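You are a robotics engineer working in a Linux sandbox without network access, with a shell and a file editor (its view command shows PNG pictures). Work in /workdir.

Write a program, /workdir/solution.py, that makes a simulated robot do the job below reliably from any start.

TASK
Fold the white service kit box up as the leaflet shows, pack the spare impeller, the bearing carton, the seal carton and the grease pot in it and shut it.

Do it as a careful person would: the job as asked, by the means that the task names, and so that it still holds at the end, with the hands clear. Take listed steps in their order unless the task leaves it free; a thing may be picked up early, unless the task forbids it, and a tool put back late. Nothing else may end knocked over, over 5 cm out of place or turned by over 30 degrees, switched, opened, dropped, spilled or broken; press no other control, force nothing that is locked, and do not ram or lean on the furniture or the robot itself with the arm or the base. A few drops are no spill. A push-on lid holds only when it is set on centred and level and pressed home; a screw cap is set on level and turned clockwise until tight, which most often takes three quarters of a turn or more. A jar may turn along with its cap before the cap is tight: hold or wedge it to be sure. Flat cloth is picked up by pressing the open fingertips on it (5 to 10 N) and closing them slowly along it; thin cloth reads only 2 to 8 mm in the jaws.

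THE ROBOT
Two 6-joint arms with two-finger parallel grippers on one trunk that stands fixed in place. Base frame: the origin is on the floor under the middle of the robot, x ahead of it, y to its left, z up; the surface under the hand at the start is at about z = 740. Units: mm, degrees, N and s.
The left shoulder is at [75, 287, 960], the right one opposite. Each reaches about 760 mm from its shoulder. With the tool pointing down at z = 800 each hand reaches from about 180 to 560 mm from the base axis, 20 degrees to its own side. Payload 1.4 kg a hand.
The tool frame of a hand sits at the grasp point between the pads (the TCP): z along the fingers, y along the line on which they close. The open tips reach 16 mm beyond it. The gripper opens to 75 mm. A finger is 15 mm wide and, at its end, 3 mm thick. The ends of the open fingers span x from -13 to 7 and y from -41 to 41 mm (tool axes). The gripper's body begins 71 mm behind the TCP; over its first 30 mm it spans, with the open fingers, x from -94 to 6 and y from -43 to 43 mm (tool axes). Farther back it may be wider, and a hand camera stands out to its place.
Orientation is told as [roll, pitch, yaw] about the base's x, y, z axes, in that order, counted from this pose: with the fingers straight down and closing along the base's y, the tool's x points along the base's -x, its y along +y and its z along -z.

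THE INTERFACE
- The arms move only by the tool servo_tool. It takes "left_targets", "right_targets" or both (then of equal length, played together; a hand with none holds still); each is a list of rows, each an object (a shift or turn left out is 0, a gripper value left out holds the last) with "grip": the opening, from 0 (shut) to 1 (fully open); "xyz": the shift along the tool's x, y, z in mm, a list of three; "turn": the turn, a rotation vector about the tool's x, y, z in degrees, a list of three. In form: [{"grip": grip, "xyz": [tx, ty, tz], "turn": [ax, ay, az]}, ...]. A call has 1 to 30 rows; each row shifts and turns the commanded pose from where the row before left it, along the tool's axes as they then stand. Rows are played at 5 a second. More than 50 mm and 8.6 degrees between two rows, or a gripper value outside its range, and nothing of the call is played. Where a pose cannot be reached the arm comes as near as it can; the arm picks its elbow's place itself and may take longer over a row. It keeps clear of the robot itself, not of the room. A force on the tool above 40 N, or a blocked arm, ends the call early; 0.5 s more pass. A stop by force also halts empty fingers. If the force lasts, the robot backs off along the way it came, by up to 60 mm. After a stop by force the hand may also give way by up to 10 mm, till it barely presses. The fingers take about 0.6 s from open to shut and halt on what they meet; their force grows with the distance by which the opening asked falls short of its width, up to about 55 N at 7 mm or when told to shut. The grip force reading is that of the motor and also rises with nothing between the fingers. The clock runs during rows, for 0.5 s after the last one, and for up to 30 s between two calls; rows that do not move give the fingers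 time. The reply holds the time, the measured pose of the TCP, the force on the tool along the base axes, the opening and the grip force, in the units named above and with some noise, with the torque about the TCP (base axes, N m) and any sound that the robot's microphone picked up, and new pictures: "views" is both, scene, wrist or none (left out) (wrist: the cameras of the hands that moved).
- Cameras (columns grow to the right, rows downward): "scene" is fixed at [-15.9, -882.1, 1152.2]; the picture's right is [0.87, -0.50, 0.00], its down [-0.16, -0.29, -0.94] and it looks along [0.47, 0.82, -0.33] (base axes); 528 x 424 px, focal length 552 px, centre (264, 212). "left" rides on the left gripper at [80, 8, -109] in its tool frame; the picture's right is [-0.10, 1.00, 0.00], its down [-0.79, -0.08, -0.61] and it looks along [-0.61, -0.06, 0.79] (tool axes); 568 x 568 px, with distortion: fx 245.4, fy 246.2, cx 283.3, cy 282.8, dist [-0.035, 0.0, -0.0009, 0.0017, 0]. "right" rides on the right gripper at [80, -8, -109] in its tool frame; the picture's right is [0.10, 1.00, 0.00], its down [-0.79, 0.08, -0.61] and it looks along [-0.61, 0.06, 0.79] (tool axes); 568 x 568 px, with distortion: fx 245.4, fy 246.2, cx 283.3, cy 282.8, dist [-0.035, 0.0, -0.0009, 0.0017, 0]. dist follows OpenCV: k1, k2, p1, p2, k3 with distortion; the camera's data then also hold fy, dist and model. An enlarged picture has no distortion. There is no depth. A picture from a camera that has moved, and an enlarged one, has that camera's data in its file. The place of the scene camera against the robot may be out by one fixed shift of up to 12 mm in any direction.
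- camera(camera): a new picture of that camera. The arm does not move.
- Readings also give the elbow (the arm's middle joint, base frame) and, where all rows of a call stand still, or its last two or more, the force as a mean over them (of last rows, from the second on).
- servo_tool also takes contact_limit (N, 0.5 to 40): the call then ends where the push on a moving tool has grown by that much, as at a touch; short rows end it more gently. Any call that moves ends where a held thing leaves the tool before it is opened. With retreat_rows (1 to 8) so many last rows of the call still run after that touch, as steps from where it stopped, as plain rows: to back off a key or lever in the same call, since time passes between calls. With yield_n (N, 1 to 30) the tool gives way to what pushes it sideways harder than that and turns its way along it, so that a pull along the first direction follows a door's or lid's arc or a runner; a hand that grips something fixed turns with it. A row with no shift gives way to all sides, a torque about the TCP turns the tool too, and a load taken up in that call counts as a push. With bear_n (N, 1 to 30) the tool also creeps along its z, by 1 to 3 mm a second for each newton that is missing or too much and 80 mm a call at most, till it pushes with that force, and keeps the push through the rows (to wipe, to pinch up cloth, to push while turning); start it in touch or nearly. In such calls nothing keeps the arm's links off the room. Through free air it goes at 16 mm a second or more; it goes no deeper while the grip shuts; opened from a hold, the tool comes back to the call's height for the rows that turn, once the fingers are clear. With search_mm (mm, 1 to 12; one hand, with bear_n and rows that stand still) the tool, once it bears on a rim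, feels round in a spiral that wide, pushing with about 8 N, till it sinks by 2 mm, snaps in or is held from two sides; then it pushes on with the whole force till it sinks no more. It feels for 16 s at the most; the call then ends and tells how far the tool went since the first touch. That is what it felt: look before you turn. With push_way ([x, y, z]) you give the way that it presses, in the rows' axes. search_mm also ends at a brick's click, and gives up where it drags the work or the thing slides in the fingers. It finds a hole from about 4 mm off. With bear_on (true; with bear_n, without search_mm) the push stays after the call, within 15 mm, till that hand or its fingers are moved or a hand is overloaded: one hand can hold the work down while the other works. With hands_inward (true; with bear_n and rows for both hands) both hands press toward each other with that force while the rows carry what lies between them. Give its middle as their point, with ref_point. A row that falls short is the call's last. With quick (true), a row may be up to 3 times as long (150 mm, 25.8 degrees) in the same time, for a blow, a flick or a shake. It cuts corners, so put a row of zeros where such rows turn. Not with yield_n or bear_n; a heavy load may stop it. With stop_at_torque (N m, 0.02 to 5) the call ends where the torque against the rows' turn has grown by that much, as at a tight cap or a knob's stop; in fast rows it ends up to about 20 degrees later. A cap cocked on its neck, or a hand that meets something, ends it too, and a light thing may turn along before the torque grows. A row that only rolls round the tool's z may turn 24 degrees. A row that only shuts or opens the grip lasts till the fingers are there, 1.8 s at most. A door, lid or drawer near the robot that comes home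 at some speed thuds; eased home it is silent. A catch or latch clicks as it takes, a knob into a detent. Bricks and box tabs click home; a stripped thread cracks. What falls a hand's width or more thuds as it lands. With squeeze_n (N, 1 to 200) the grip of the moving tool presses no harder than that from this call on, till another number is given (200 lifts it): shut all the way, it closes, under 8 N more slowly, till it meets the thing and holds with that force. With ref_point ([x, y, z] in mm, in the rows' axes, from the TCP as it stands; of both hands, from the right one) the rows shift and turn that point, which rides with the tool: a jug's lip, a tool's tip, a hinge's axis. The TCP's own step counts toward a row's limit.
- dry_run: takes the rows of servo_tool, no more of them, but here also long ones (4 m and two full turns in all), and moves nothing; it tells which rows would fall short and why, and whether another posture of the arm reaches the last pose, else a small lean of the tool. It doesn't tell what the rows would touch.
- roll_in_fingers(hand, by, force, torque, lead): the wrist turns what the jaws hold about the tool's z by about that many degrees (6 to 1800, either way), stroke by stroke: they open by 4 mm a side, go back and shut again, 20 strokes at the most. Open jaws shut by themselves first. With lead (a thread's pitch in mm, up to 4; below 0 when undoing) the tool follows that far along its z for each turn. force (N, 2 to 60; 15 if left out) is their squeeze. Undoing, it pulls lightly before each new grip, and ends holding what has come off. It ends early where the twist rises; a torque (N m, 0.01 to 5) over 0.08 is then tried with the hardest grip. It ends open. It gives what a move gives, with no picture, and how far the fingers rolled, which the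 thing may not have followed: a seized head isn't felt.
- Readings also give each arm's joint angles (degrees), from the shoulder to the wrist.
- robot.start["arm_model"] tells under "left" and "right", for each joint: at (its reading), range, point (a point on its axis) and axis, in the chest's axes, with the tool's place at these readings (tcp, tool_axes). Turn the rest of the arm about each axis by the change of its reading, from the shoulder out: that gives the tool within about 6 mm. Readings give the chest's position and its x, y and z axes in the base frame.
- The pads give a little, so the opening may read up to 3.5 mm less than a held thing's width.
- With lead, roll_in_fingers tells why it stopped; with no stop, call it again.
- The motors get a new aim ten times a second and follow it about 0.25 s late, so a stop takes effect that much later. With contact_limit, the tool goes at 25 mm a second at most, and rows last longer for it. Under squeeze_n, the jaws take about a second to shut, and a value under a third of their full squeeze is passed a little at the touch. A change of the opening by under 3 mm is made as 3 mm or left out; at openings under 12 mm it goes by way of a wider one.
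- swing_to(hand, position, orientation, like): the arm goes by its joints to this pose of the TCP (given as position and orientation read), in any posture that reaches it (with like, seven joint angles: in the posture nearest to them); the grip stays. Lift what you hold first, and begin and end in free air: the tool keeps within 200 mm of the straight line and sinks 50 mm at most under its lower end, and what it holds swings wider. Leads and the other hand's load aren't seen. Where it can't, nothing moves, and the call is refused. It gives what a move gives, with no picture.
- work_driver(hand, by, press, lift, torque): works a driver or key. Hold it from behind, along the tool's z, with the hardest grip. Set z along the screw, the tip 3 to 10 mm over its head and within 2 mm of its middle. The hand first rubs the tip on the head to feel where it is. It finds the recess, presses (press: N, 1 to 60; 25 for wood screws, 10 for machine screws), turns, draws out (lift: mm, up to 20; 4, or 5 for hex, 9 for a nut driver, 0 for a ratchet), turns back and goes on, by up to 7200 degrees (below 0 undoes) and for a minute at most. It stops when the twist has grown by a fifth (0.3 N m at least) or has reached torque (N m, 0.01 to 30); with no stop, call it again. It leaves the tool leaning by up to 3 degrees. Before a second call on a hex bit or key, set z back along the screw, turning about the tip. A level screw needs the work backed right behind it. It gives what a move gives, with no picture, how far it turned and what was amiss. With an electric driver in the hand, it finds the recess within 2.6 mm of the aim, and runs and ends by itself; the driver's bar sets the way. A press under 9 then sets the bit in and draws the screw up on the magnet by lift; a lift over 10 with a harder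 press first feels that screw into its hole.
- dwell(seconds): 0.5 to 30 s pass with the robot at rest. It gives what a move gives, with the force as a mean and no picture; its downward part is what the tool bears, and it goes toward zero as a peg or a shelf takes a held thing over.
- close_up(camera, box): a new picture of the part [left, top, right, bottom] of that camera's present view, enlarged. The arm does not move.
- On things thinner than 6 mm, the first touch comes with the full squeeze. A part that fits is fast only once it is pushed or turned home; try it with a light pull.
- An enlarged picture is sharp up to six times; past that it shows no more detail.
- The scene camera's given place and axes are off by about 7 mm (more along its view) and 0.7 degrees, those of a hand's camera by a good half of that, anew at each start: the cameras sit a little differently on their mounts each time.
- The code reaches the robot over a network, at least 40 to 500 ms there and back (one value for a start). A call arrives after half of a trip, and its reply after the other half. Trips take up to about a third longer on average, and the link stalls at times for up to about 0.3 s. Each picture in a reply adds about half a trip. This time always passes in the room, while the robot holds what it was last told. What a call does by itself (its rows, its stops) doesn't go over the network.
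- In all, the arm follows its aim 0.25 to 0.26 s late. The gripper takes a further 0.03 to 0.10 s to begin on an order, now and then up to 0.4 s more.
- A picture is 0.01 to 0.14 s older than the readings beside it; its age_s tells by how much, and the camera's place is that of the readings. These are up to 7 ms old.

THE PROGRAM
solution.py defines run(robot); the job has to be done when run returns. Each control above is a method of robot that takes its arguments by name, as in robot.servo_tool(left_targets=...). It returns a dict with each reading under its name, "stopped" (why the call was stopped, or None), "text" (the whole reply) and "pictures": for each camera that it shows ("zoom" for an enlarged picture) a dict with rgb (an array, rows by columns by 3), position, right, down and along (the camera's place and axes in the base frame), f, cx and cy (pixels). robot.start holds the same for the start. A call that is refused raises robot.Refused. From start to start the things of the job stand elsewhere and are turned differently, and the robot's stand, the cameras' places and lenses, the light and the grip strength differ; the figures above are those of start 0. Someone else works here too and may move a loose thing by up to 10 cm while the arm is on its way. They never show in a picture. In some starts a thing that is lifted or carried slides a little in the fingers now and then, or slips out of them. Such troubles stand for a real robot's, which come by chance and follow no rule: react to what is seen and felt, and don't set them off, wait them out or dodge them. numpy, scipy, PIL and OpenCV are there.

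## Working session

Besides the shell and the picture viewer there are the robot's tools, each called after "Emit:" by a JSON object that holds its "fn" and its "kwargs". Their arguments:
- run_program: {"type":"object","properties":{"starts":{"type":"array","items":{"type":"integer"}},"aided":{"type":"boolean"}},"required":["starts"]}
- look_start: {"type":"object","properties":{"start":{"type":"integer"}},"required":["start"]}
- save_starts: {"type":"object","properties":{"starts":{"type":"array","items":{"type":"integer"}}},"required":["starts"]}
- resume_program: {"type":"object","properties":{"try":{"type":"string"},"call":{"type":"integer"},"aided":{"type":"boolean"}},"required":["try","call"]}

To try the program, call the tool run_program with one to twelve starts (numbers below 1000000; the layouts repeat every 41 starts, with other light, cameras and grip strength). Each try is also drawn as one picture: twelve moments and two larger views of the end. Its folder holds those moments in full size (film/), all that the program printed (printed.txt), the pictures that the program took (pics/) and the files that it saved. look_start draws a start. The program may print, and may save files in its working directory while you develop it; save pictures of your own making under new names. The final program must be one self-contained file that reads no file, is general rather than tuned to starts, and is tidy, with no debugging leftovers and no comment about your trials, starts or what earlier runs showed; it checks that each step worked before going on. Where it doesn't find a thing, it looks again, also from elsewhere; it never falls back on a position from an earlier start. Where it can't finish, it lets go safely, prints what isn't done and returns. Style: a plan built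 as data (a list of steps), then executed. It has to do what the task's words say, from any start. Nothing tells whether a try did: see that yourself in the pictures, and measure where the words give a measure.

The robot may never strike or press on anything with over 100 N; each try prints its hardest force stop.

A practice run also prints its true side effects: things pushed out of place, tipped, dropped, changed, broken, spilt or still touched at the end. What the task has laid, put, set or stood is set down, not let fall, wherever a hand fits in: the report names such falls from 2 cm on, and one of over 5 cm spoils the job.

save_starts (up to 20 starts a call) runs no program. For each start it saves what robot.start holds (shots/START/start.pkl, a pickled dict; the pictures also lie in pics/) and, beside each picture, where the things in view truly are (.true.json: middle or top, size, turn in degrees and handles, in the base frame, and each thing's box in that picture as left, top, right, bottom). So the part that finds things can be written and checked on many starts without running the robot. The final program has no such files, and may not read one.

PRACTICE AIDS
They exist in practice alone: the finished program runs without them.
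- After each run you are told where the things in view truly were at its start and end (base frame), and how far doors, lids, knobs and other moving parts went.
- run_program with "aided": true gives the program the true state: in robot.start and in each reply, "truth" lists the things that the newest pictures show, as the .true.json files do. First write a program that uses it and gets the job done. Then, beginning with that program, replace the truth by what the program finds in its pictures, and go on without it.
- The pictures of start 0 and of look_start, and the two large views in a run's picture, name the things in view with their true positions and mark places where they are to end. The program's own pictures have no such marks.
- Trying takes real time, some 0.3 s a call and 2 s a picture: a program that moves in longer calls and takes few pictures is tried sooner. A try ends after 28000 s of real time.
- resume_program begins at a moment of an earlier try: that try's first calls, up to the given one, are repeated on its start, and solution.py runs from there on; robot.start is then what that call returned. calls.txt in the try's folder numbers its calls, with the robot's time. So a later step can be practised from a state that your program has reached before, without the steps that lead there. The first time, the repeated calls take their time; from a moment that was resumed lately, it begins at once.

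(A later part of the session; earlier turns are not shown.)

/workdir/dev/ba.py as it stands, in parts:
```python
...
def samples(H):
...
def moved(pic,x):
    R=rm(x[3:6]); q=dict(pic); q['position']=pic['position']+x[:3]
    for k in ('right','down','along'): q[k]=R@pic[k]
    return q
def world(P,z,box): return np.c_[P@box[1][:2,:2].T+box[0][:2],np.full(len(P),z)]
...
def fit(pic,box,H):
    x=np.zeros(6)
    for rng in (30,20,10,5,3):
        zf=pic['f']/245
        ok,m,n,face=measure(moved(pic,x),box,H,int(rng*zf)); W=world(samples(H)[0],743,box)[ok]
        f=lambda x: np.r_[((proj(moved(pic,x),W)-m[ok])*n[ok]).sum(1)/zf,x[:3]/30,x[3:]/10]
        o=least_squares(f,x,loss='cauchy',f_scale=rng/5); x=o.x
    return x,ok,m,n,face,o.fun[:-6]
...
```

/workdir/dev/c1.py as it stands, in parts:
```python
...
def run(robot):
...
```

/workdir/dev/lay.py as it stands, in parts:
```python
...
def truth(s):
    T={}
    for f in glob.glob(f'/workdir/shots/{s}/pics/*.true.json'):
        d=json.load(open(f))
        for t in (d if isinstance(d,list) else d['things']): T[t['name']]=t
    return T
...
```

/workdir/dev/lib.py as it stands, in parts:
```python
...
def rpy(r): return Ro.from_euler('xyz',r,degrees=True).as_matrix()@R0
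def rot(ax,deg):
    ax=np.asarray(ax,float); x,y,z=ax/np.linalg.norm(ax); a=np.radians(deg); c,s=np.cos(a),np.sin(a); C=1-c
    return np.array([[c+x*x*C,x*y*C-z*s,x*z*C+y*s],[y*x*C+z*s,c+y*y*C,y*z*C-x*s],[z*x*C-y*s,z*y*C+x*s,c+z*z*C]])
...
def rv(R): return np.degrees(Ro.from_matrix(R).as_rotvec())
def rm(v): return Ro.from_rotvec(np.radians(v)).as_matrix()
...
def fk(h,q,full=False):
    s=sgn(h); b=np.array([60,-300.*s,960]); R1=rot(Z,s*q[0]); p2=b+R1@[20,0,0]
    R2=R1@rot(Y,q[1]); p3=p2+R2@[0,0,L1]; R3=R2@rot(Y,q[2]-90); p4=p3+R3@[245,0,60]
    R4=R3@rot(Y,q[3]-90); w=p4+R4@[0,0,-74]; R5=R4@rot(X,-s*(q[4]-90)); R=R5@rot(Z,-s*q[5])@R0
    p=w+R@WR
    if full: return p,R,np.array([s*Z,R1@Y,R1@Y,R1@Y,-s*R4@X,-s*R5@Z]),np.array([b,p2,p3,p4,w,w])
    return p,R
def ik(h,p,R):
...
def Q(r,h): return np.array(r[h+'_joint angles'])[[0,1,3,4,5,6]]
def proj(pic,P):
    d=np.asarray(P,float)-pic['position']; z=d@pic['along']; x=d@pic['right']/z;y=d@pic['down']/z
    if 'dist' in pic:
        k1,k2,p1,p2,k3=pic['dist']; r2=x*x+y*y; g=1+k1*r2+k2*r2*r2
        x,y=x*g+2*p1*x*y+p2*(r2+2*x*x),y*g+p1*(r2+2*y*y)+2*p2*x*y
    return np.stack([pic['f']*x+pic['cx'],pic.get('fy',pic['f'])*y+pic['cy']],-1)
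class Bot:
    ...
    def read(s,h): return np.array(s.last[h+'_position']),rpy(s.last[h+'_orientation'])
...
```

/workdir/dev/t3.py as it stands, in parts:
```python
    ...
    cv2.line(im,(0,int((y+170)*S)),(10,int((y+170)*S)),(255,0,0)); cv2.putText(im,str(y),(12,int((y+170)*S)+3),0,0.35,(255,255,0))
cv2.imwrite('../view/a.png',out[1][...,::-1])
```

Emit:
{"fn": "run_program", "kwargs": {"starts": [0,11,20], "aided": true}}

```text
start 0: the program crashed; ended at 164 s after 120 calls; force stops 0; side effects: sk box is still touched; picture: runs/016_start0/film.png
truly, at the start (base frame, mm): white service kit box middle [428.0, 18.0, 741.0], turned -175.0 degrees; spare impeller middle [639.0, 179.0, 749.0], turned 109.0 degrees; white service kit box inside top [428.0, 16.0, 743.0], turned -175.0 degrees; bearing carton middle [424.0, 270.0, 748.0], turned -92.0 degrees; seal carton middle [508.0, -498.0, 749.0], turned -111.0 degrees; grease pot middle [302.0, -366.0, 749.0], turned -155.0 degrees; white service kit box right lid wing middle [334.0, -213.0, 741.0], turned to 0.0 degrees (shut 90.0, open 0.0); white service kit box lid middle [446.0, -201.0, 741.0], turned to 0.0 degrees (shut 90.0, open 0.0); white service kit box lid flap middle [454.0, -303.0, 741.0], turned to 0.0 degrees (shut 90.0, open 0.0); white service kit box right back ear middle [315.0, -104.0, 741.0], turned to 0.0 degrees (shut 90.0, open 0.0); white service kit box right front ear middle [297.0, 120.0, 741.0], turned to -0.0 degrees (shut 90.0, open 0.0); white service kit box back wall middle [437.0, -94.0, 741.0], turned to -0.0 degrees (shut 90.0, open 0.0); white service kit box right side middle [306.0, 8.0, 741.0], turned to 0.0 degrees (shut 90.0,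 open 0.0); white service kit box left lid wing middle [557.0, -195.0, 741.0], turned to 0.0 degrees (shut 90.0, open 0.0); white service kit box front wall middle [419.0, 130.0, 741.0], turned to -0.0 degrees (shut 90.0, open 0.0); white service kit box wall top middle [416.0, 158.0, 741.0], turned to -0.0 degrees (shut 90.0, open 0.0)
truly, at the end (base frame, mm): white service kit box middle [427.0, 18.0, 741.0], turned -175.0 degrees; spare impeller middle [639.0, 179.0, 749.0], turned 109.0 degrees; white service kit box inside top [427.0, 16.0, 743.0], turned -175.0 degrees; bearing carton middle [424.0, 270.0, 748.0], turned -92.0 degrees; seal carton middle [508.0, -498.0, 749.0], turned -111.0 degrees; grease pot middle [302.0, -366.0, 749.0], turned -155.0 degrees; white service kit box right side middle [305.0, 8.0, 741.0], turned to 0.0 degrees (shut 90.0, open 0.0); white service kit box front wall middle [418.0, 130.0, 742.0], turned to 0.0 degrees (shut 90.0, open 0.0); white service kit box right front ear middle [296.0, 120.0, 742.0], turned to 0.0 degrees (shut 90.0, open 0.0); white service kit box wall top middle [416.0, 158.0, 742.0], turned to -0.0 degrees (shut 90.0, open 0.0); white service kit box inner wall middle [413.0, 187.0, 742.0], turned to -0.0 degrees (shut 90.0, open 0.0); white service kit box back wall middle [436.0, -94.0, 741.0], turned to 0.0 degrees (shut 90.0, open 0.0); white service kit box right back ear middle [315.0, -104.0, 742.0], turned to 0.0 degrees (shut 90.0, open 0.0); white service kit box left side middle [549.0, 28.0, 741.0], turned to 0.0 degrees (shut 90.0, open 0.0); white service kit box left front ear middle [540.0, 140.0, 742.0], turned to 0.0 degrees (shut 90.0, open 0.0); white service kit box left back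 ear middle [558.0, -84.0, 742.0], turned to 0.1 degrees (shut 90.0, open 0.0)
truly, parts that move: white service kit box right lid wing turns from 90 (shut) to 0 (open) degrees: 0 at the start, 0 to 0 on the way, 0 at the end; white service kit box lid turns from 90 (shut) to 0 (open) degrees: 0 at the start, 0 to 0 on the way, 0 at the end; white service kit box lid flap turns from 90 (shut) to 0 (open) degrees: 0 at the start, 0 to 0 on the way, 0 at the end; white service kit box right back ear turns from 90 (shut) to 0 (open) degrees: 0 at the start, 0 to 0 on the way, 0 at the end; white service kit box right front ear turns from 90 (shut) to 0 (open) degrees: -0 at the start, -0 to -0 on the way, 0 at the end; white service kit box back wall turns from 90 (shut) to 0 (open) degrees: -0 at the start, -0 to -0 on the way, 0 at the end; white service kit box right side turns from 90 (shut) to 0 (open) degrees: 0 at the start, 0 to 0 on the way, 0 at the end; white service kit box left lid wing turns from 90 (shut) to 0 (open) degrees: 0 at the start, 0 to 0 on the way, 0 at the end
look left 130 [ 3.6  1.9 -3.7] [ 1.1 -1.5 -1.9]
ODD 164.4 ['stopped in row 5 (left hand): the arm was blocked (hand on something outside); the commanded pose is now the measured one']
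Traceback (most recent call last):
  File "solution.py", line 39, in run
    b.path(h,[(pb+[0,0,2],Rb,0,F)],pad=3); shot(h,'load')
    ~~~~~~^^^^^^^^^^^^^^^^^^^^^^^^^^^^^^^
  File "/workdir/dev/ex.py", line 49, in path
    def path(s,h,pts,tip=(0.5,0,16),**kw): return s.multi({h:(tip,pts)},**kw)
                                                  ~~~~~~~^^^^^^^^^^^^^^^^^^^^
  File "/workdir/dev/ex.py", line 48, in multi
    kw.setdefault('pad',0); r=s.play(out,step=49,turn=8.5,**kw); s.seen.update(angles(r)); return r
                              ~~~~~~^^^^^^^^^^^^^^^^^^^^^^^^^^^
  File "/workdir/dev/lib.py", line 75, in play
    if r['stopped']: raise RuntimeError('stopped')
                     ^^^^^^^^^^^^^^^^^^^^^^^^^^^^^
RuntimeError: stopped

start 11: the program crashed; ended at 176 s after 116 calls; force stops 0; side effects: sk box is still touched; picture: runs/016_start11/film.png
truly, at the start (base frame, mm): white service kit box middle [368.0, -59.0, 741.0], turned 167.0 degrees; spare impeller middle [573.0, 204.0, 749.0], turned -109.0 degrees; white service kit box inside top [367.0, -60.0, 743.0], turned 167.0 degrees; bearing carton middle [398.0, 228.0, 748.0], turned 168.0 degrees; seal carton middle [252.0, -504.0, 749.0], turned -125.0 degrees; grease pot middle [454.0, -420.0, 749.0], turned -11.0 degrees; white service kit box back wall middle [343.0, -168.0, 741.0], turned to -0.0 degrees (shut 90.0, open 0.0); white service kit box lid middle [320.0, -273.0, 741.0], turned to 0.0 degrees (shut 90.0, open 0.0); white service kit box right lid wing middle [210.0, -252.0, 741.0], turned to 0.0 degrees (shut 90.0, open 0.0); white service kit box left lid wing middle [428.0, -300.0, 741.0], turned to 0.0 degrees (shut 90.0, open 0.0);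 white service kit box right back ear middle [224.0, -141.0, 741.0], turned to 0.0 degrees (shut 90.0, open 0.0); white service kit box left back ear middle [462.0, -195.0, 741.0], turned to 0.0 degrees (shut 90.0, open 0.0); white service kit box lid flap middle [298.0, -373.0, 741.0], turned to 0.0 degrees (shut 90.0, open 0.0); white service kit box right side middle [249.0, -32.0, 741.0], turned to 0.0 degrees (shut 90.0, open 0.0); white service kit box left side middle [487.0, -85.0, 741.0], turned to 0.0 degrees (shut 90.0, open 0.0); white service kit box front wall middle [392.0, 51.0, 741.0], turned to -0.0 degrees (shut 90.0, open 0.0)
truly, at the end (base frame, mm): white service kit box middle [369.0, -61.0, 741.0], turned 167.0 degrees; spare impeller middle [573.0, 204.0, 749.0], turned -109.0 degrees; white service kit box inside top [369.0, -63.0, 743.0], turned 167.0 degrees; seal carton middle [252.0, -504.0, 749.0], turned -125.0 degrees; grease pot middle [454.0, -420.0, 749.0], turned -11.0 degrees; white service kit box right side middle [250.0, -34.0, 742.0], turned to 0.0 degrees (shut 90.0, open 0.0); white service kit box front wall middle [394.0, 49.0, 742.0], turned to 0.0 degrees (shut 90.0, open 0.0); white service kit box right front ear middle [275.0, 76.0, 742.0], turned to 0.0 degrees (shut 90.0, open 0.0); white service kit box back wall middle [344.0, -170.0, 741.0], turned to 0.0 degrees (shut 90.0, open 0.0); white service kit box right back ear middle [225.0, -143.0, 742.0], turned to 0.0 degrees (shut 90.0, open 0.0); white service kit box wall top middle [400.0, 77.0, 742.0], turned to -0.0 degrees (shut 90.0, open 0.0); white service kit box inner wall middle [406.0, 105.0, 742.0], turned to -0.0 degrees (shut 90.0, open 0.0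); white service kit box left side middle [488.0, -88.0, 741.0], turned to 0.0 degrees (shut 90.0, open 0.0); white service kit box left front ear middle [513.0, 22.0, 742.0], turned to 0.0 degrees (shut 90.0, open 0.0); white service kit box left back ear middle [463.0, -197.0, 742.0], turned to 0.0 degrees (shut 90.0, open 0.0); white service kit box lid flap middle [298.0, -375.0, 742.0], turned to -0.0 degrees (shut 90.0, open 0.0)
truly, parts that move: white service kit box back wall turns from 90 (shut) to 0 (open) degrees: -0 at the start, -0 to -0 on the way, 0 at the end; white service kit box lid turns from 90 (shut) to 0 (open) degrees: 0 at the start, 0 to 0 on the way, 0 at the end; white service kit box right lid wing turns from 90 (shut) to 0 (open) degrees: 0 at the start, 0 to 0 on the way, 0 at the end; white service kit box left lid wing turns from 90 (shut) to 0 (open) degrees: 0 at the start, 0 to 0 on the way, 0 at the end; white service kit box right back ear turns from 90 (shut) to 0 (open) degrees: 0 at the start, 0 to 0 on the way, 0 at the end; white service kit box left back ear turns from 90 (shut) to 0 (open) degrees: 0 at the start, 0 to 0 on the way, 0 at the end; white service kit box lid flap turns from 90 (shut) to 0 (open) degrees: 0 at the start, 0 to 0 on the way, -0 at the end; white service kit box right side turns from 90 (shut) to 0 (open) degrees: 0 at the start, 0 to 0 on the way, 0 at the end
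look left 121 [0.3 2.6 3. ] [ 0.6 -2.4 -2.3]
Traceback (most recent call last):
  File "solution.py", line 39, in run
    b.path(h,[(pb+[0,0,2],Rb,0,F)],pad=3); shot(h,'load')
    ~~~~~~^^^^^^^^^^^^^^^^^^^^^^^^^^^^^^^
  File "/workdir/dev/ex.py", line 49, in path
    def path(s,h,pts,tip=(0.5,0,16),**kw): return s.multi({h:(tip,pts)},**kw)
                                                  ~~~~~~~^^^^^^^^^^^^^^^^^^^^
  File "/workdir/dev/ex.py", line 48, in multi
    kw.setdefault('pad',0); r=s.play(out,step=49,turn=8.5,**kw); s.seen.update(angles(r)); return r
                              ~~~~~~^^^^^^^^^^^^^^^^^^^^^^^^^^^
  File "/workdir/dev/lib.py", line 70, in play
    if 'short' in d: raise RuntimeError(d)
                     ^^^^^^^^^^^^^^^^^^^^^
RuntimeError: left hand would fall short: row 2, 3 (row 2: the arm would meet the robot's body; short by 5.0 mm and 1.0 degrees; no clear posture reaches the last pose from here; it does with the tool turned by [-12.0, 10.0, -1.0] degrees about the base axes)

start 20: the program crashed; ended at 149 s after 108 calls; force stops 0; side effects: none; picture: runs/016_start20/film.png
truly, at the start (base frame, mm): white service kit box middle [311.0, -22.0, 741.0], turned -177.0 degrees; spare impeller middle [272.0, 350.0, 749.0], turned -12.0 degrees; white service kit box inside top [311.0, -24.0, 743.0], turned -177.0 degrees; bearing carton middle [393.0, 259.0, 748.0], turned 96.0 degrees; seal carton middle [593.0, -341.0, 749.0], turned -1.0 degrees; grease pot middle [295.0, -496.0, 749.0], turned -10.0 degrees; white service kit box front wall middle [305.0, 90.0, 741.0], turned to -0.0 degrees (shut 90.0, open 0.0); white service kit box wall top middle [303.0, 119.0, 741.0], turned to -0.0 degrees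 (shut 90.0, open 0.0); white service kit box lid middle [322.0, -241.0, 741.0], turned to 0.0 degrees (shut 90.0, open 0.0); white service kit box left lid wing middle [434.0, -239.0, 741.0], turned to 0.0 degrees (shut 90.0, open 0.0); white service kit box inner wall middle [302.0, 147.0, 741.0], turned to -0.0 degrees (shut 90.0, open 0.0); white service kit box lid flap middle [328.0, -344.0, 741.0], turned to 0.0 degrees (shut 90.0, open 0.0); white service kit box left front ear middle [427.0, 96.0, 741.0], turned to -0.0 degrees (shut 90.0, open 0.0); white service kit box right front ear middle [183.0, 83.0, 741.0], turned to -0.0 degrees (shut 90.0, open 0.0); white service kit box left side middle [433.0, -16.0, 741.0], turned to 0.0 degrees (shut 90.0, open 0.0); white service kit box back wall middle [317.0, -135.0, 741.0], turned to -0.0 degrees (shut 90.0, open 0.0)
truly, at the end (base frame, mm): white service kit box middle [311.0, -22.0, 741.0], turned -177.0 degrees; white service kit box inside top [311.0, -24.0, 743.0], turned -177.0 degrees; bearing carton middle [393.0, 259.0, 748.0], turned 96.0 degrees; seal carton middle [593.0, -341.0, 749.0], turned -1.0 degrees; grease pot middle [295.0, -496.0, 749.0], turned -10.0 degrees; white service kit box right side middle [189.0, -29.0, 741.0], turned to 0.0 degrees (shut 90.0, open 0.0); white service kit box front wall middle [305.0, 90.0, 741.0], turned to -0.0 degrees (shut 90.0, open 0.0); white service kit box right front ear middle [183.0, 83.0, 741.0], turned to -0.0 degrees (shut 90.0, open 0.0); white service kit box wall top middle [303.0, 119.0, 741.0], turned to -0.0 degrees (shut 90.0, open 0.0); white service kit box back wall middle [317.0, -135.0, 741.0], turned to -0.0 degrees (shut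 90.0, open 0.0); white service kit box inner wall middle [302.0, 147.0, 741.0], turned to -0.0 degrees (shut 90.0, open 0.0); white service kit box right back ear middle [195.0, -140.0, 741.0], turned to 0.0 degrees (shut 90.0, open 0.0); white service kit box left side middle [433.0, -16.0, 741.0], turned to 0.0 degrees (shut 90.0, open 0.0); white service kit box left front ear middle [427.0, 96.0, 741.0], turned to -0.0 degrees (shut 90.0, open 0.0); white service kit box left back ear middle [439.0, -128.0, 741.0], turned to 0.0 degrees (shut 90.0, open 0.0); white service kit box lid flap middle [328.0, -344.0, 741.0], turned to 0.0 degrees (shut 90.0, open 0.0)
truly, parts that move: white service kit box front wall turns from 90 (shut) to 0 (open) degrees: -0 at the start, -0 to -0 on the way, -0 at the end; white service kit box wall top turns from 90 (shut) to 0 (open) degrees: -0 at the start, -0 to -0 on the way, -0 at the end; white service kit box lid turns from 90 (shut) to 0 (open) degrees: 0 at the start, 0 to 0 on the way, 0 at the end; white service kit box left lid wing turns from 90 (shut) to 0 (open) degrees: 0 at the start, 0 to 0 on the way, 0 at the end; white service kit box inner wall turns from 90 (shut) to 0 (open) degrees: -0 at the start, -0 to -0 on the way, -0 at the end; white service kit box lid flap turns from 90 (shut) to 0 (open) degrees: 0 at the start, 0 to 0 on the way, 0 at the end; white service kit box left front ear turns from 90 (shut) to 0 (open) degrees: -0 at the start, -0 to -0 on the way, -0 at the end; white service kit box right front ear turns from 90 (shut) to 0 (open) degrees: -0 at the start, -0 to -0 on the way, -0 at the end
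look left 122 [-2.5 -1.1 -0.1] [-0.6 -0.5  2.6]
Traceback (most recent call last):
  File "solution.py", line 37, in run
    b.path(h,[(pb+[0,0,10],Rb,0),(pb,Rb,0)],step=6)
    ~~~~~~^^^^^^^^^^^^^^^^^^^^^^^^^^^^^^^^^^^^^^^^^
  File "/workdir/dev/ex.py", line 49, in path
    def path(s,h,pts,tip=(0.5,0,16),**kw): return s.multi({h:(tip,pts)},**kw)
                                                  ~~~~~~~^^^^^^^^^^^^^^^^^^^^
  File "/workdir/dev/ex.py", line 48, in multi
    kw.setdefault('pad',0); r=s.play(out,step=49,turn=8.5,**kw); s.seen.update(angles(r)); return r
                              ~~~~~~^^^^^^^^^^^^^^^^^^^^^^^^^^^
  File "/workdir/dev/lib.py", line 70, in play
    if 'short' in d: raise RuntimeError(d)
                     ^^^^^^^^^^^^^^^^^^^^^
RuntimeError: left hand would fall short: row 2, 3, 4, 5, 6, 7, 8, 9 (row 2: the arm would meet the robot's body; short by 4.0 mm and 0.0 degrees; no clear posture reaches the last pose from here; it does with the tool turned by [1.0, 14.0, -5.0] degrees about the base axes)
```

```bash
cd /workdir/dev; cat > cal2.py <<'E'
from ba import *
import lay,glob,os
H=pickle.load(open('ba.pkl','rb'))[0]
def load(run):
    s=int(run.split('start')[1]); t=lay.truth(s)['white service kit box']; box=(np.array(t['centre']),rot(Z,t['yaw']))
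    st,log=pickle.load(open(run+'/log.pkl','rb')); D=[]
    for c,r in log:
        if 'tag' not in r: continue
        h=r['hand']; pic=r['pictures'][h]; x,ok,m,n,face,res=fit(pic,box,H)
        W=world(samples(H)[0],743,box)[ok]
        D.append(dict(h=h,tag=r['tag'],q=Q(r,h),qc=ik(h,*c[h]),F=np.array(r[h+'_wrist_force']),T=np.array(r[h+'_ft_torque']),pic={k:v for k,v in pic.items() if k!='rgb'},x=x,W=W,m=m[ok],n=n[ok],res=np.median(abs(res)),p=np.array(r[h+'_position']),R=rpy(r[h+'_orientation'])))
    return box,D
if __name__=='__main__':
    A=[load(r) for r in sorted(glob.glob('../runs/016*'))]
    pickle.dump(A,open('cal2.pkl','wb'))
    for box,D in A:
        print([(len(d['W']),round(d['res'],2)) for d in D])
E
time python3 cal2.py | sed 's/np.float64//g'
cat > cal3.py <<'E'
from ba import *
A=pickle.load(open('cal2.pkl','rb'))
def tau(h,q):
    p,R,A,P=fk(h,q,True); ms=[(1.5,(P[1]+P[2])/2,2),(1.,(P[2]+P[3])/2,3),(.45,(P[3]+P[4])/2,4),(.4,P[4]+R@[0,0,20],5),(.7,P[4]+R@[8,0,85],6)]
    return np.array([sum(m*9.8e-3*np.cross(c-P[j],-Z)@A[j] for m,c,k in ms if j<k) for j in range(6)])
def campose(d,dq,x):
    h=d['h']; p0,Ra=fk(h,d['q']); p1,Rb=fk(h,d['q']+dq); dR=Rb@Ra.T@rm(Ra@x[3:6])
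    pos=p1+Rb@(Ra.T@(d['pic']['position']-p0)+x[:3])
    return np.r_[pos-d['pic']['position'],rv(dR)]
for box,D in A:
  ds=[d for d in D if d['tag']!='load' and len(d['W'])>50 and d['res']<.25]
  for d in ds: d['t']=tau(d['h'],d['q']); d['s']=np.clip((d['qc']-d['q'])/.3,-1,1)
  def dq(d,x,mode):
      o=x[:6].copy()
      if mode>=1: o+=x[15:21]*d['t']
      if mode in(2,4): o+=x[21:27]*np.tanh(d['t']/.03)
      if mode in(3,4): o+=x[27:33]*d['s']
      if mode==5: o+=x[21:27]*np.sin(np.radians(d['q']))+x[27:33]*np.cos(np.radians(d['q']))
      if mode==6: o+=x[21:27]*np.radians(d['q'])
      return o
  def err(d,x,mode):
      y=campose(d,dq(d,x,mode),x[6:12]); p=d['p']-d['pic']['position']; xx=d['x']; Rb=rot(Z,x[14])
      e=Rb@(d['pic']['position']+xx[:3]+rm(xx[3:])@p-box[0])+box[0]+[x[12],x[13],0]-d['pic']['position']-y[:3]-rm(y[3:])@p
      return np.r_[e,xx[3:]+[0,0,x[14]]-y[3:]]
  for mode in range(7):
    f=lambda x: np.concatenate([err(d,x,mode)*[1,1,1,4,4,4] for d in ds]+[x[:6]/3,x[6:9]/3,x[9:12]/.3,x[12:15]/.3,x[15:]/2])
    o=least_squares(f,np.zeros(33),loss='soft_l1'); x=o.x; E=np.array([err(d,x,mode) for d in ds])
    print(len(ds),mode,'rms',np.sqrt(np.mean(np.square(E),0)),'dq',x[:6],'mt',x[6:12]); print('      ',x[15:21],x[21:27] if mode in(2,4,5,6) else '',x[27:] if mode in (3,4,5) else '')
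E
time python3 cal3.py
```

```text
[(211, (0.08)), (175, (0.12)), (120, (0.07)), (162, (0.11)), (96, (0.06)), (172, (0.1)), (180, (0.07)), (134, (0.1)), (125, (0.14)), (161, (0.11)), (169, (0.07)), (125, (0.09)), (185, (0.12)), (211, (0.16)), (164, (0.16)), (88, (0.1)), (129, (0.12)), (186, (0.12)), (145, (0.08)), (169, (0.07)), (154, (0.07)), (143, (0.12)), (151, (0.1)), (161, (0.1)), (142, (0.12)), (139, (0.1)), (216, (0.11)), (219, (0.09)), (174, (0.11)), (211, (0.14)), (94, (0.08)), (95, (0.07)), (95, (0.08))]
[(175, (0.13)), (161, (0.09)), (146, (0.08)), (167, (0.1)), (127, (0.13)), (97, (0.09)), (105, (0.08)), (81, (0.1)), (145, (0.12)), (181, (0.14)), (106, (0.06)), (106, (0.09)), (178, (0.1)), (169, (0.08)), (98, (0.11)), (162, (0.11)), (109, (0.1)), (196, (0.14)), (95, (0.08)), (196, (0.11)), (215, (0.1)), (175, (0.09)), (88, (0.08)), (186, (0.12)), (86, (0.13)), (81, (0.06)), (141, (0.08)), (153, (0.08)), (136, (0.09)), (99, (0.06)), (98, (0.07)), (99, (0.09))]
[(182, (0.09)), (93, (0.1)), (200, (0.13)), (170, (0.2)), (147, (0.11)), (184, (0.09)), (184, (0.09)), (95, (0.18)), (73, (0.07)), (92, (0.11)), (138, (0.15)), (158, (0.11)), (156, (0.1)), (169, (0.11)), (203, (0.18)), (172, (0.1)), (96, (0.06)), (154, (0.23)), (95, (0.05)), (139, (0.13)), (143, (0.12)), (115, (0.09)), (134, (0.14)), (169, (0.11)), (181, (0.14)), (91, (0.14)), (154, (0.08)), (140, (0.08)), (149, (0.11)), (88, (0.08))]
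30 0 rms [1.53 2.11 1.69 0.29 0.38 0.29] dq [-0.09  0.48  0.16 -0.6   0.26 -3.25] mt [-2.55 -0.24  3.07 -0.17 -0.36  0.03]
       [0. 0. 0. 0. 0. 0.]  
30 1 rms [1.55 2.04 1.59 0.26 0.36 0.29] dq [-0.09 -0.38  0.21 -0.52  0.24 -3.17] mt [-2.62 -0.36  3.95 -0.19 -0.34  0.03]
       [ 0.    0.07  0.    0.35 -0.21 -1.58]  
30 2 rms [1.54 2.   1.57 0.27 0.34 0.27] dq [-0.08 -0.27  0.15 -0.56  0.28 -3.16] mt [-2.58 -0.33  3.83 -0.19 -0.3   0.03]
       [ 0.    0.07  0.01  0.19 -1.11 -0.15] [-0.   -0.12  0.07  0.09  0.27 -0.28] 
30 3 rms [1.39 1.37 1.51 0.26 0.37 0.2 ] dq [-0.04 -0.16 -0.74 -0.7   0.26 -3.04] mt [-2.27 -0.08  2.39 -0.16 -0.36  0.03]
       [ 0.    0.07  0.19  0.19 -0.41 -2.52]  [-0.22 -0.08  0.01 -0.07 -0.07  0.04]
30 4 rms [1.38 1.36 1.5  0.26 0.36 0.2 ] dq [-0.04 -0.15 -0.56 -0.72  0.29 -3.01] mt [-2.25 -0.08  2.42 -0.14 -0.31  0.03]
       [ 0.    0.07  0.21  0.03 -1.03 -0.17] [ 0.   -0.06 -0.25  0.1   0.21 -0.29] [-0.22 -0.09 -0.   -0.08 -0.07  0.03]
30 5 rms [1.46 1.65 1.57 0.26 0.36 0.2 ] dq [-0.63 -0.98  0.35 -2.28 -0.04 -3.27] mt [-2.26 -0.14  1.32 -0.13 -0.38  0.03]
       [-0.    0.14  0.07 -0.11 -0.04 -1.1 ] [-0.22 -0.45 -0.46  0.94  0.33  0.11] [ 0.98  0.71  0.05  1.24 -0.14  0.38]
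30 6 rms [1.48 1.72 1.6  0.26 0.37 0.22] dq [ 0.47 -0.16 -0.1  -0.63 -0.54 -3.11] mt [-2.18 -0.19  1.35 -0.18 -0.33  0.03]
       [ 0.    0.12  0.09 -0.09  0.54 -1.8 ] [-0.74 -0.55 -0.04 -0.29  0.51  0.13] 
30 0 rms [1.05 1.51 1.56 0.24 0.29 0.29] dq [ 0.68 -0.07  0.81 -1.98  1.16 -2.64] mt [-3.66  1.9  -4.49 -0.13  0.06 -0.02]
       [0. 0. 0. 0. 0. 0.]  
30 1 rms [0.9  1.51 1.22 0.21 0.24 0.28] dq [ 0.75 -1.66  0.75 -2.08  1.22 -2.37] mt [-3.78  2.62 -3.85 -0.09  0.08 -0.03]
       [ 0.    0.12  0.08  0.49 -0.1   0.13]  
30 2 rms [0.84 1.55 1.23 0.2  0.24 0.28] dq [ 0.75 -1.15  0.52 -2.1   1.22 -2.39] mt [-3.76  2.59 -3.89 -0.09  0.1  -0.03]
       [-0.    0.12  0.07  0.65 -0.52  0.21] [-0.   -0.49  0.23 -0.04  0.14 -0.02] 
30 3 rms [0.87 1.08 1.   0.18 0.22 0.21] dq [ 0.85 -1.51  0.48 -2.15  1.29 -2.32] mt [-3.44  2.67 -5.23 -0.08 -0.01 -0.03]
       [ 0.    0.14  0.1   0.3  -0.29 -1.02]  [-0.19 -0.11 -0.02 -0.04 -0.08 -0.06]
30 4 rms [0.85 1.06 1.03 0.18 0.22 0.21] dq [ 0.86 -1.1   0.3  -2.21  1.27 -2.32] mt [-3.44  2.73 -5.25 -0.08  0.04 -0.03]
       [ 0.    0.14  0.12  0.15 -0.36  0.18] [-0.   -0.47  0.13  0.06  0.07 -0.21] [-0.2  -0.11 -0.03 -0.06 -0.06 -0.09]
30 5 rms [0.99 1.4  1.16 0.22 0.22 0.2 ] dq [-1.25 -0.9   1.46 -2.27  0.23 -2.66] mt [-3.62  2.53 -5.17 -0.11  0.05 -0.03]
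       [-0.    0.22 -0.13  0.68  0.23  0.27] [ 1.16 -1.75  0.27 -0.01  1.07 -0.07] [ 1.77 -0.56  0.36  0.01 -0.07  0.43]
30 6 rms [0.96 1.49 1.24 0.21 0.24 0.25] dq [ 1.13 -1.27  1.24 -2.07  0.66 -2.36] mt [-3.6   2.55 -5.41 -0.08  0.06 -0.03]
       [ 0.    0.13  0.06  0.31  0.49 -0.15] [-0.45 -0.4  -0.29 -0.23  0.37  0.07] 
30 0 rms [1.68 1.65 1.55 0.2  0.46 0.26] dq [ 0.25 -0.01  1.42 -2.21  0.51  2.18] mt [ 2.77 -1.8  -2.16 -0.33 -0.56  0.02]
       [0. 0. 0. 0. 0. 0.]  
30 1 rms [1.62 1.62 1.52 0.14 0.44 0.27] dq [ 0.27 -0.97  0.05 -2.09  0.54  2.4 ] mt [ 2.39 -1.52 -0.89 -0.32 -0.44  0.02]
       [-0.    0.07  0.32  0.39  0.36  0.5 ]  
30 2 rms [1.61 1.63 1.51 0.13 0.44 0.28] dq [ 0.27 -0.68  0.06 -2.08  0.55  2.42] mt [ 2.4  -1.54 -0.88 -0.31 -0.44  0.02]
       [-0.    0.07  0.31  0.24  0.54 -0.05] [ 0.   -0.3   0.03  0.06 -0.05  0.11] 
30 3 rms [1.39 1.48 1.42 0.13 0.41 0.2 ] dq [ 0.36 -0.9  -0.15 -2.19  0.56  2.47] mt [ 2.8  -1.36 -1.73 -0.32 -0.51  0.02]
       [-0.    0.08  0.35  0.29  0.07 -0.14]  [-0.2  -0.09 -0.01 -0.   -0.13 -0.03]
30 4 rms [1.39 1.48 1.42 0.13 0.41 0.2 ] dq [ 0.36 -0.62 -0.08 -2.2   0.57  2.48] mt [ 2.8  -1.37 -1.74 -0.32 -0.51  0.02]
       [ 0.    0.07  0.35  0.21 -0.02 -0.01] [ 0.   -0.27 -0.04  0.03  0.03 -0.04] [-0.2  -0.09 -0.01 -0.   -0.12 -0.03]
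30 5 rms [1.58 1.54 1.52 0.13 0.44 0.21] dq [ 0.53 -2.19  2.07 -3.05  0.86  2.14] mt [ 2.33 -1.46 -0.9  -0.32 -0.41  0.02]
       [-0.    0.1   0.13  0.38  0.98  0.91] [-0.09 -0.19 -1.03  0.47 -0.34  0.06] [-0.29  1.06  0.55  0.92 -0.45  0.43]
30 6 rms [1.59 1.58 1.51 0.13 0.45 0.25] dq [ 0.23 -0.98  1.51 -2.    0.24  2.41] mt [ 2.35 -1.53 -1.17 -0.34 -0.42  0.02]
       [0.   0.1  0.18 0.41 0.62 0.9 ] [ 0.05 -0.64 -0.41 -0.24  0.19  0.09] 
real	0m8.232s
user	0m6.918s
sys	0m1.463s

real	0m57.147s
user	0m57.271s
sys	0m0.056s
```

```bash
cd /workdir/dev; cat > cal4.py <<'E'
from ba import *
import sys
A=pickle.load(open('cal2.pkl','rb'))
def tau(h,q):
    p,R,A,P=fk(h,q,True); ms=[(1.5,(P[1]+P[2])/2,2),(1.,(P[2]+P[3])/2,3),(.45,(P[3]+P[4])/2,4),(.4,P[4]+R@[0,0,20],5),(.7,P[4]+R@[8,0,85],6)]
    return np.array([sum(m*9.8e-3*np.cross(c-P[j],-Z)@A[j] for m,c,k in ms if j<k) for j in range(6)])
import matplotlib; matplotlib.use('Agg'); import matplotlib.pyplot as plt
fig,ax=plt.subplots(3,6,figsize=(17,8))
for (box,D),col in zip(A,'rgb'):
  ds=[d for d in D if d['tag']!='load' and len(d['W'])>50 and d['res']<.25]
  # intrinsics check: free poses + shared intrinsics
  def pic2(d,k):
      p=dict(d['pic']); p['f']*=1+k[0]/100; p['fy']*=1+k[0]/100; p['cx']+=k[1]; p['cy']+=k[2]; p['dist']=[p['dist'][0]+k[3]/100,*p['dist'][1:]]; return p
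  def solve(d,k):
      x=d['x'].copy(); p=pic2(d,k); f=lambda x:((proj(moved(p,x),d['W'])-d['m'])*d['n']).sum(1)
      for it in range(2):
          r=f(x); w=1/np.sqrt(1+(r/.3)**2); J=np.array([(f(x+np.eye(6)[i]*1e-3)-r)/1e-3 for i in range(6)]).T; x=x-np.linalg.lstsq(J*w[:,None],r*w,rcond=None)[0]
      return x,f(x)
  o=least_squares(lambda k:np.concatenate([solve(d,k)[1] for d in ds]),np.zeros(4),loss='cauchy',f_scale=.3,diff_step=None,max_nfev=6,x_scale=1); k=o.x; print('intr',k,np.median(abs(o.fun)))
  for d in ds: d['x']=solve(d,k)[0]; d['t']=tau(d['h'],d['q']); d['s']=d['qc']-d['q']
  def dq(d,x):
      p0,Ra=fk(d['h'],d['q']); Rb=rot(Z,x[8]); Rt=Rb@rm(d['x'][3:])@Ra@rm(x[3:6]); cam=Rb@(d['pic']['position']+d['x'][:3]-box[0])+box[0]+[x[6],x[7],0]
      return ik(d['h'],cam-Rt@(Ra.T@(d['pic']['position']-p0)+x[:3]),Rt)-d['q']
  def res(x):
      E=np.array([dq(d,x) for d in ds]); out=[]
      for j in range(6):
          B=np.array([[1,d['t'][j],np.clip(d['s'][j]/.3,-1,1)] for d in ds]); out.append((E[:,j]-B@np.linalg.lstsq(B,E[:,j],rcond=None)[0])*[3,3,3,2,2,1][j])
      return np.r_[np.concatenate(out),x[:3]/6,x[3:6]/.5,x[6:]/.5]
  x=least_squares(res,np.zeros(9)).x; E=np.array([dq(d,x) for d in ds]); print(x,(res(x)[:-9].reshape(6,-1).std(1)/[3,3,3,2,2,1]))
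  for j in range(6):
      for i,key in enumerate(('q','t','s')): ax[i,j].plot([d[key][j] for d in ds],E[:,j]-E[:,j].mean(),col+'.'); ax[i,j].set_title(f'J{j+1} {key}',fontsize=8)
plt.tight_layout(); plt.savefig('../view/a.png',dpi=90)
E
time python3 cal4.py
```

```text
Traceback (most recent call last):
  File "/workdir/dev/cal4.py", line 7, in <module>
    import matplotlib; matplotlib.use('Agg'); import matplotlib.pyplot as plt
    ^^^^^^^^^^^^^^^^^
ModuleNotFoundError: No module named 'matplotlib'

real	0m0.361s
user	0m0.468s
sys	0m0.034s
```

View /workdir/view/a.png

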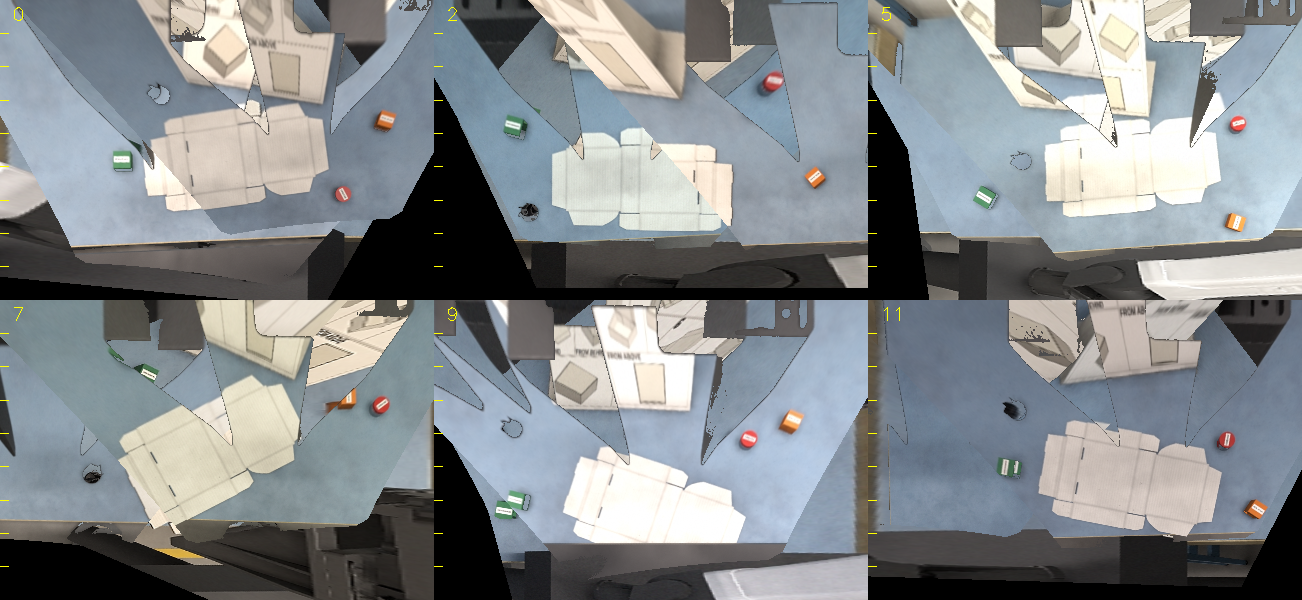

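```bash
cd /workdir/dev; cat > plot.py <<'E'
import cv2,numpy as np
COL={'r':(0,0,220),'g':(0,150,0),'b':(220,0,0),'k':(0,0,0),'m':(200,0,200),'c':(180,180,0)}
class Fig:
    def __init__(s,nr,nc,w=240,h=200): s.nr,s.nc,s.w,s.h=nr,nc,w,h; s.d={}; s.t={}
    def add(s,i,j,x,y,c='k',title=''): s.d.setdefault((i,j),[]).append((np.array(x,float),np.array(y,float),c)); s.t[i,j]=title
    def save(s,f='/workdir/view/a.png'):
        im=np.full((s.nr*s.h,s.nc*s.w,3),255,np.uint8)
        for (i,j),L in s.d.items():
            xs=np.concatenate([l[0] for l in L]); ys=np.concatenate([l[1] for l in L]); x0,x1,y0,y1=xs.min(),xs.max()+1e-9,ys.min(),ys.max()+1e-9
            cv2.rectangle(im,(j*s.w,i*s.h),((j+1)*s.w,(i+1)*s.h),(150,150,150))
            for x,y,c in L:
                for a,b in zip(x,y): cv2.circle(im,(int(j*s.w+6+(a-x0)/(x1-x0)*(s.w-12)),int((i+1)*s.h-6-(b-y0)/(y1-y0)*(s.h-26))),2,COL[c],-1)
            cv2.putText(im,f'{s.t[i,j]} x{x0:.3g}..{x1:.3g} y{y0:.2g}..{y1:.2g}',(j*s.w+3,i*s.h+12),0,.36,(0,0,0))
        cv2.imwrite(f,im)
E
python3 - <<'E'
s=open('cal4.py').read()
s=s.replace("import matplotlib; matplotlib.use('Agg'); import matplotlib.pyplot as plt\nfig,ax=plt.subplots(3,6,figsize=(17,8))","from plot import Fig; fig=Fig(3,6)")
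s=s.replace("ax[i,j].plot([d[key][j] for d in ds],E[:,j]-E[:,j].mean(),col+'.'); ax[i,j].set_title(f'J{j+1} {key}',fontsize=8)","fig.add(i,j,[d[key][j] for d in ds],E[:,j]-E[:,j].mean(),col,f'J{j+1} {key}')")
s=s.replace("plt.tight_layout(); plt.savefig('../view/a.png',dpi=90)","fig.save()")
open('cal4.py','w').write(s)
E
time python3 cal4.py
```

```text
intr [ 0.54 -0.04 -0.52 -0.08] 0.09121934443596882
[-1.41  1.83  1.19  0.16  0.33  0.03 -1.95  1.6  -0.66] [0.15 0.68 1.07 0.67 0.27 0.25]
intr [ 0.61 -0.23 -0.15 -0.09] 0.08249527066191414
[-1.29  3.23 -4.7   0.25 -0.13  0.07  0.91 -0.93 -0.72] [0.19 0.23 0.34 0.31 0.15 0.23]
intr [ 0.42  0.23 -0.46 -0.07] 0.09745838358540437
[ 3.92 -1.58 -1.05  0.35  0.64 -0.05  0.65 -0.72 -0.47] [0.33 0.3  0.5  0.67 0.22 0.47]
real	0m3.386s
user	0m3.517s
sys	0m0.044s
```

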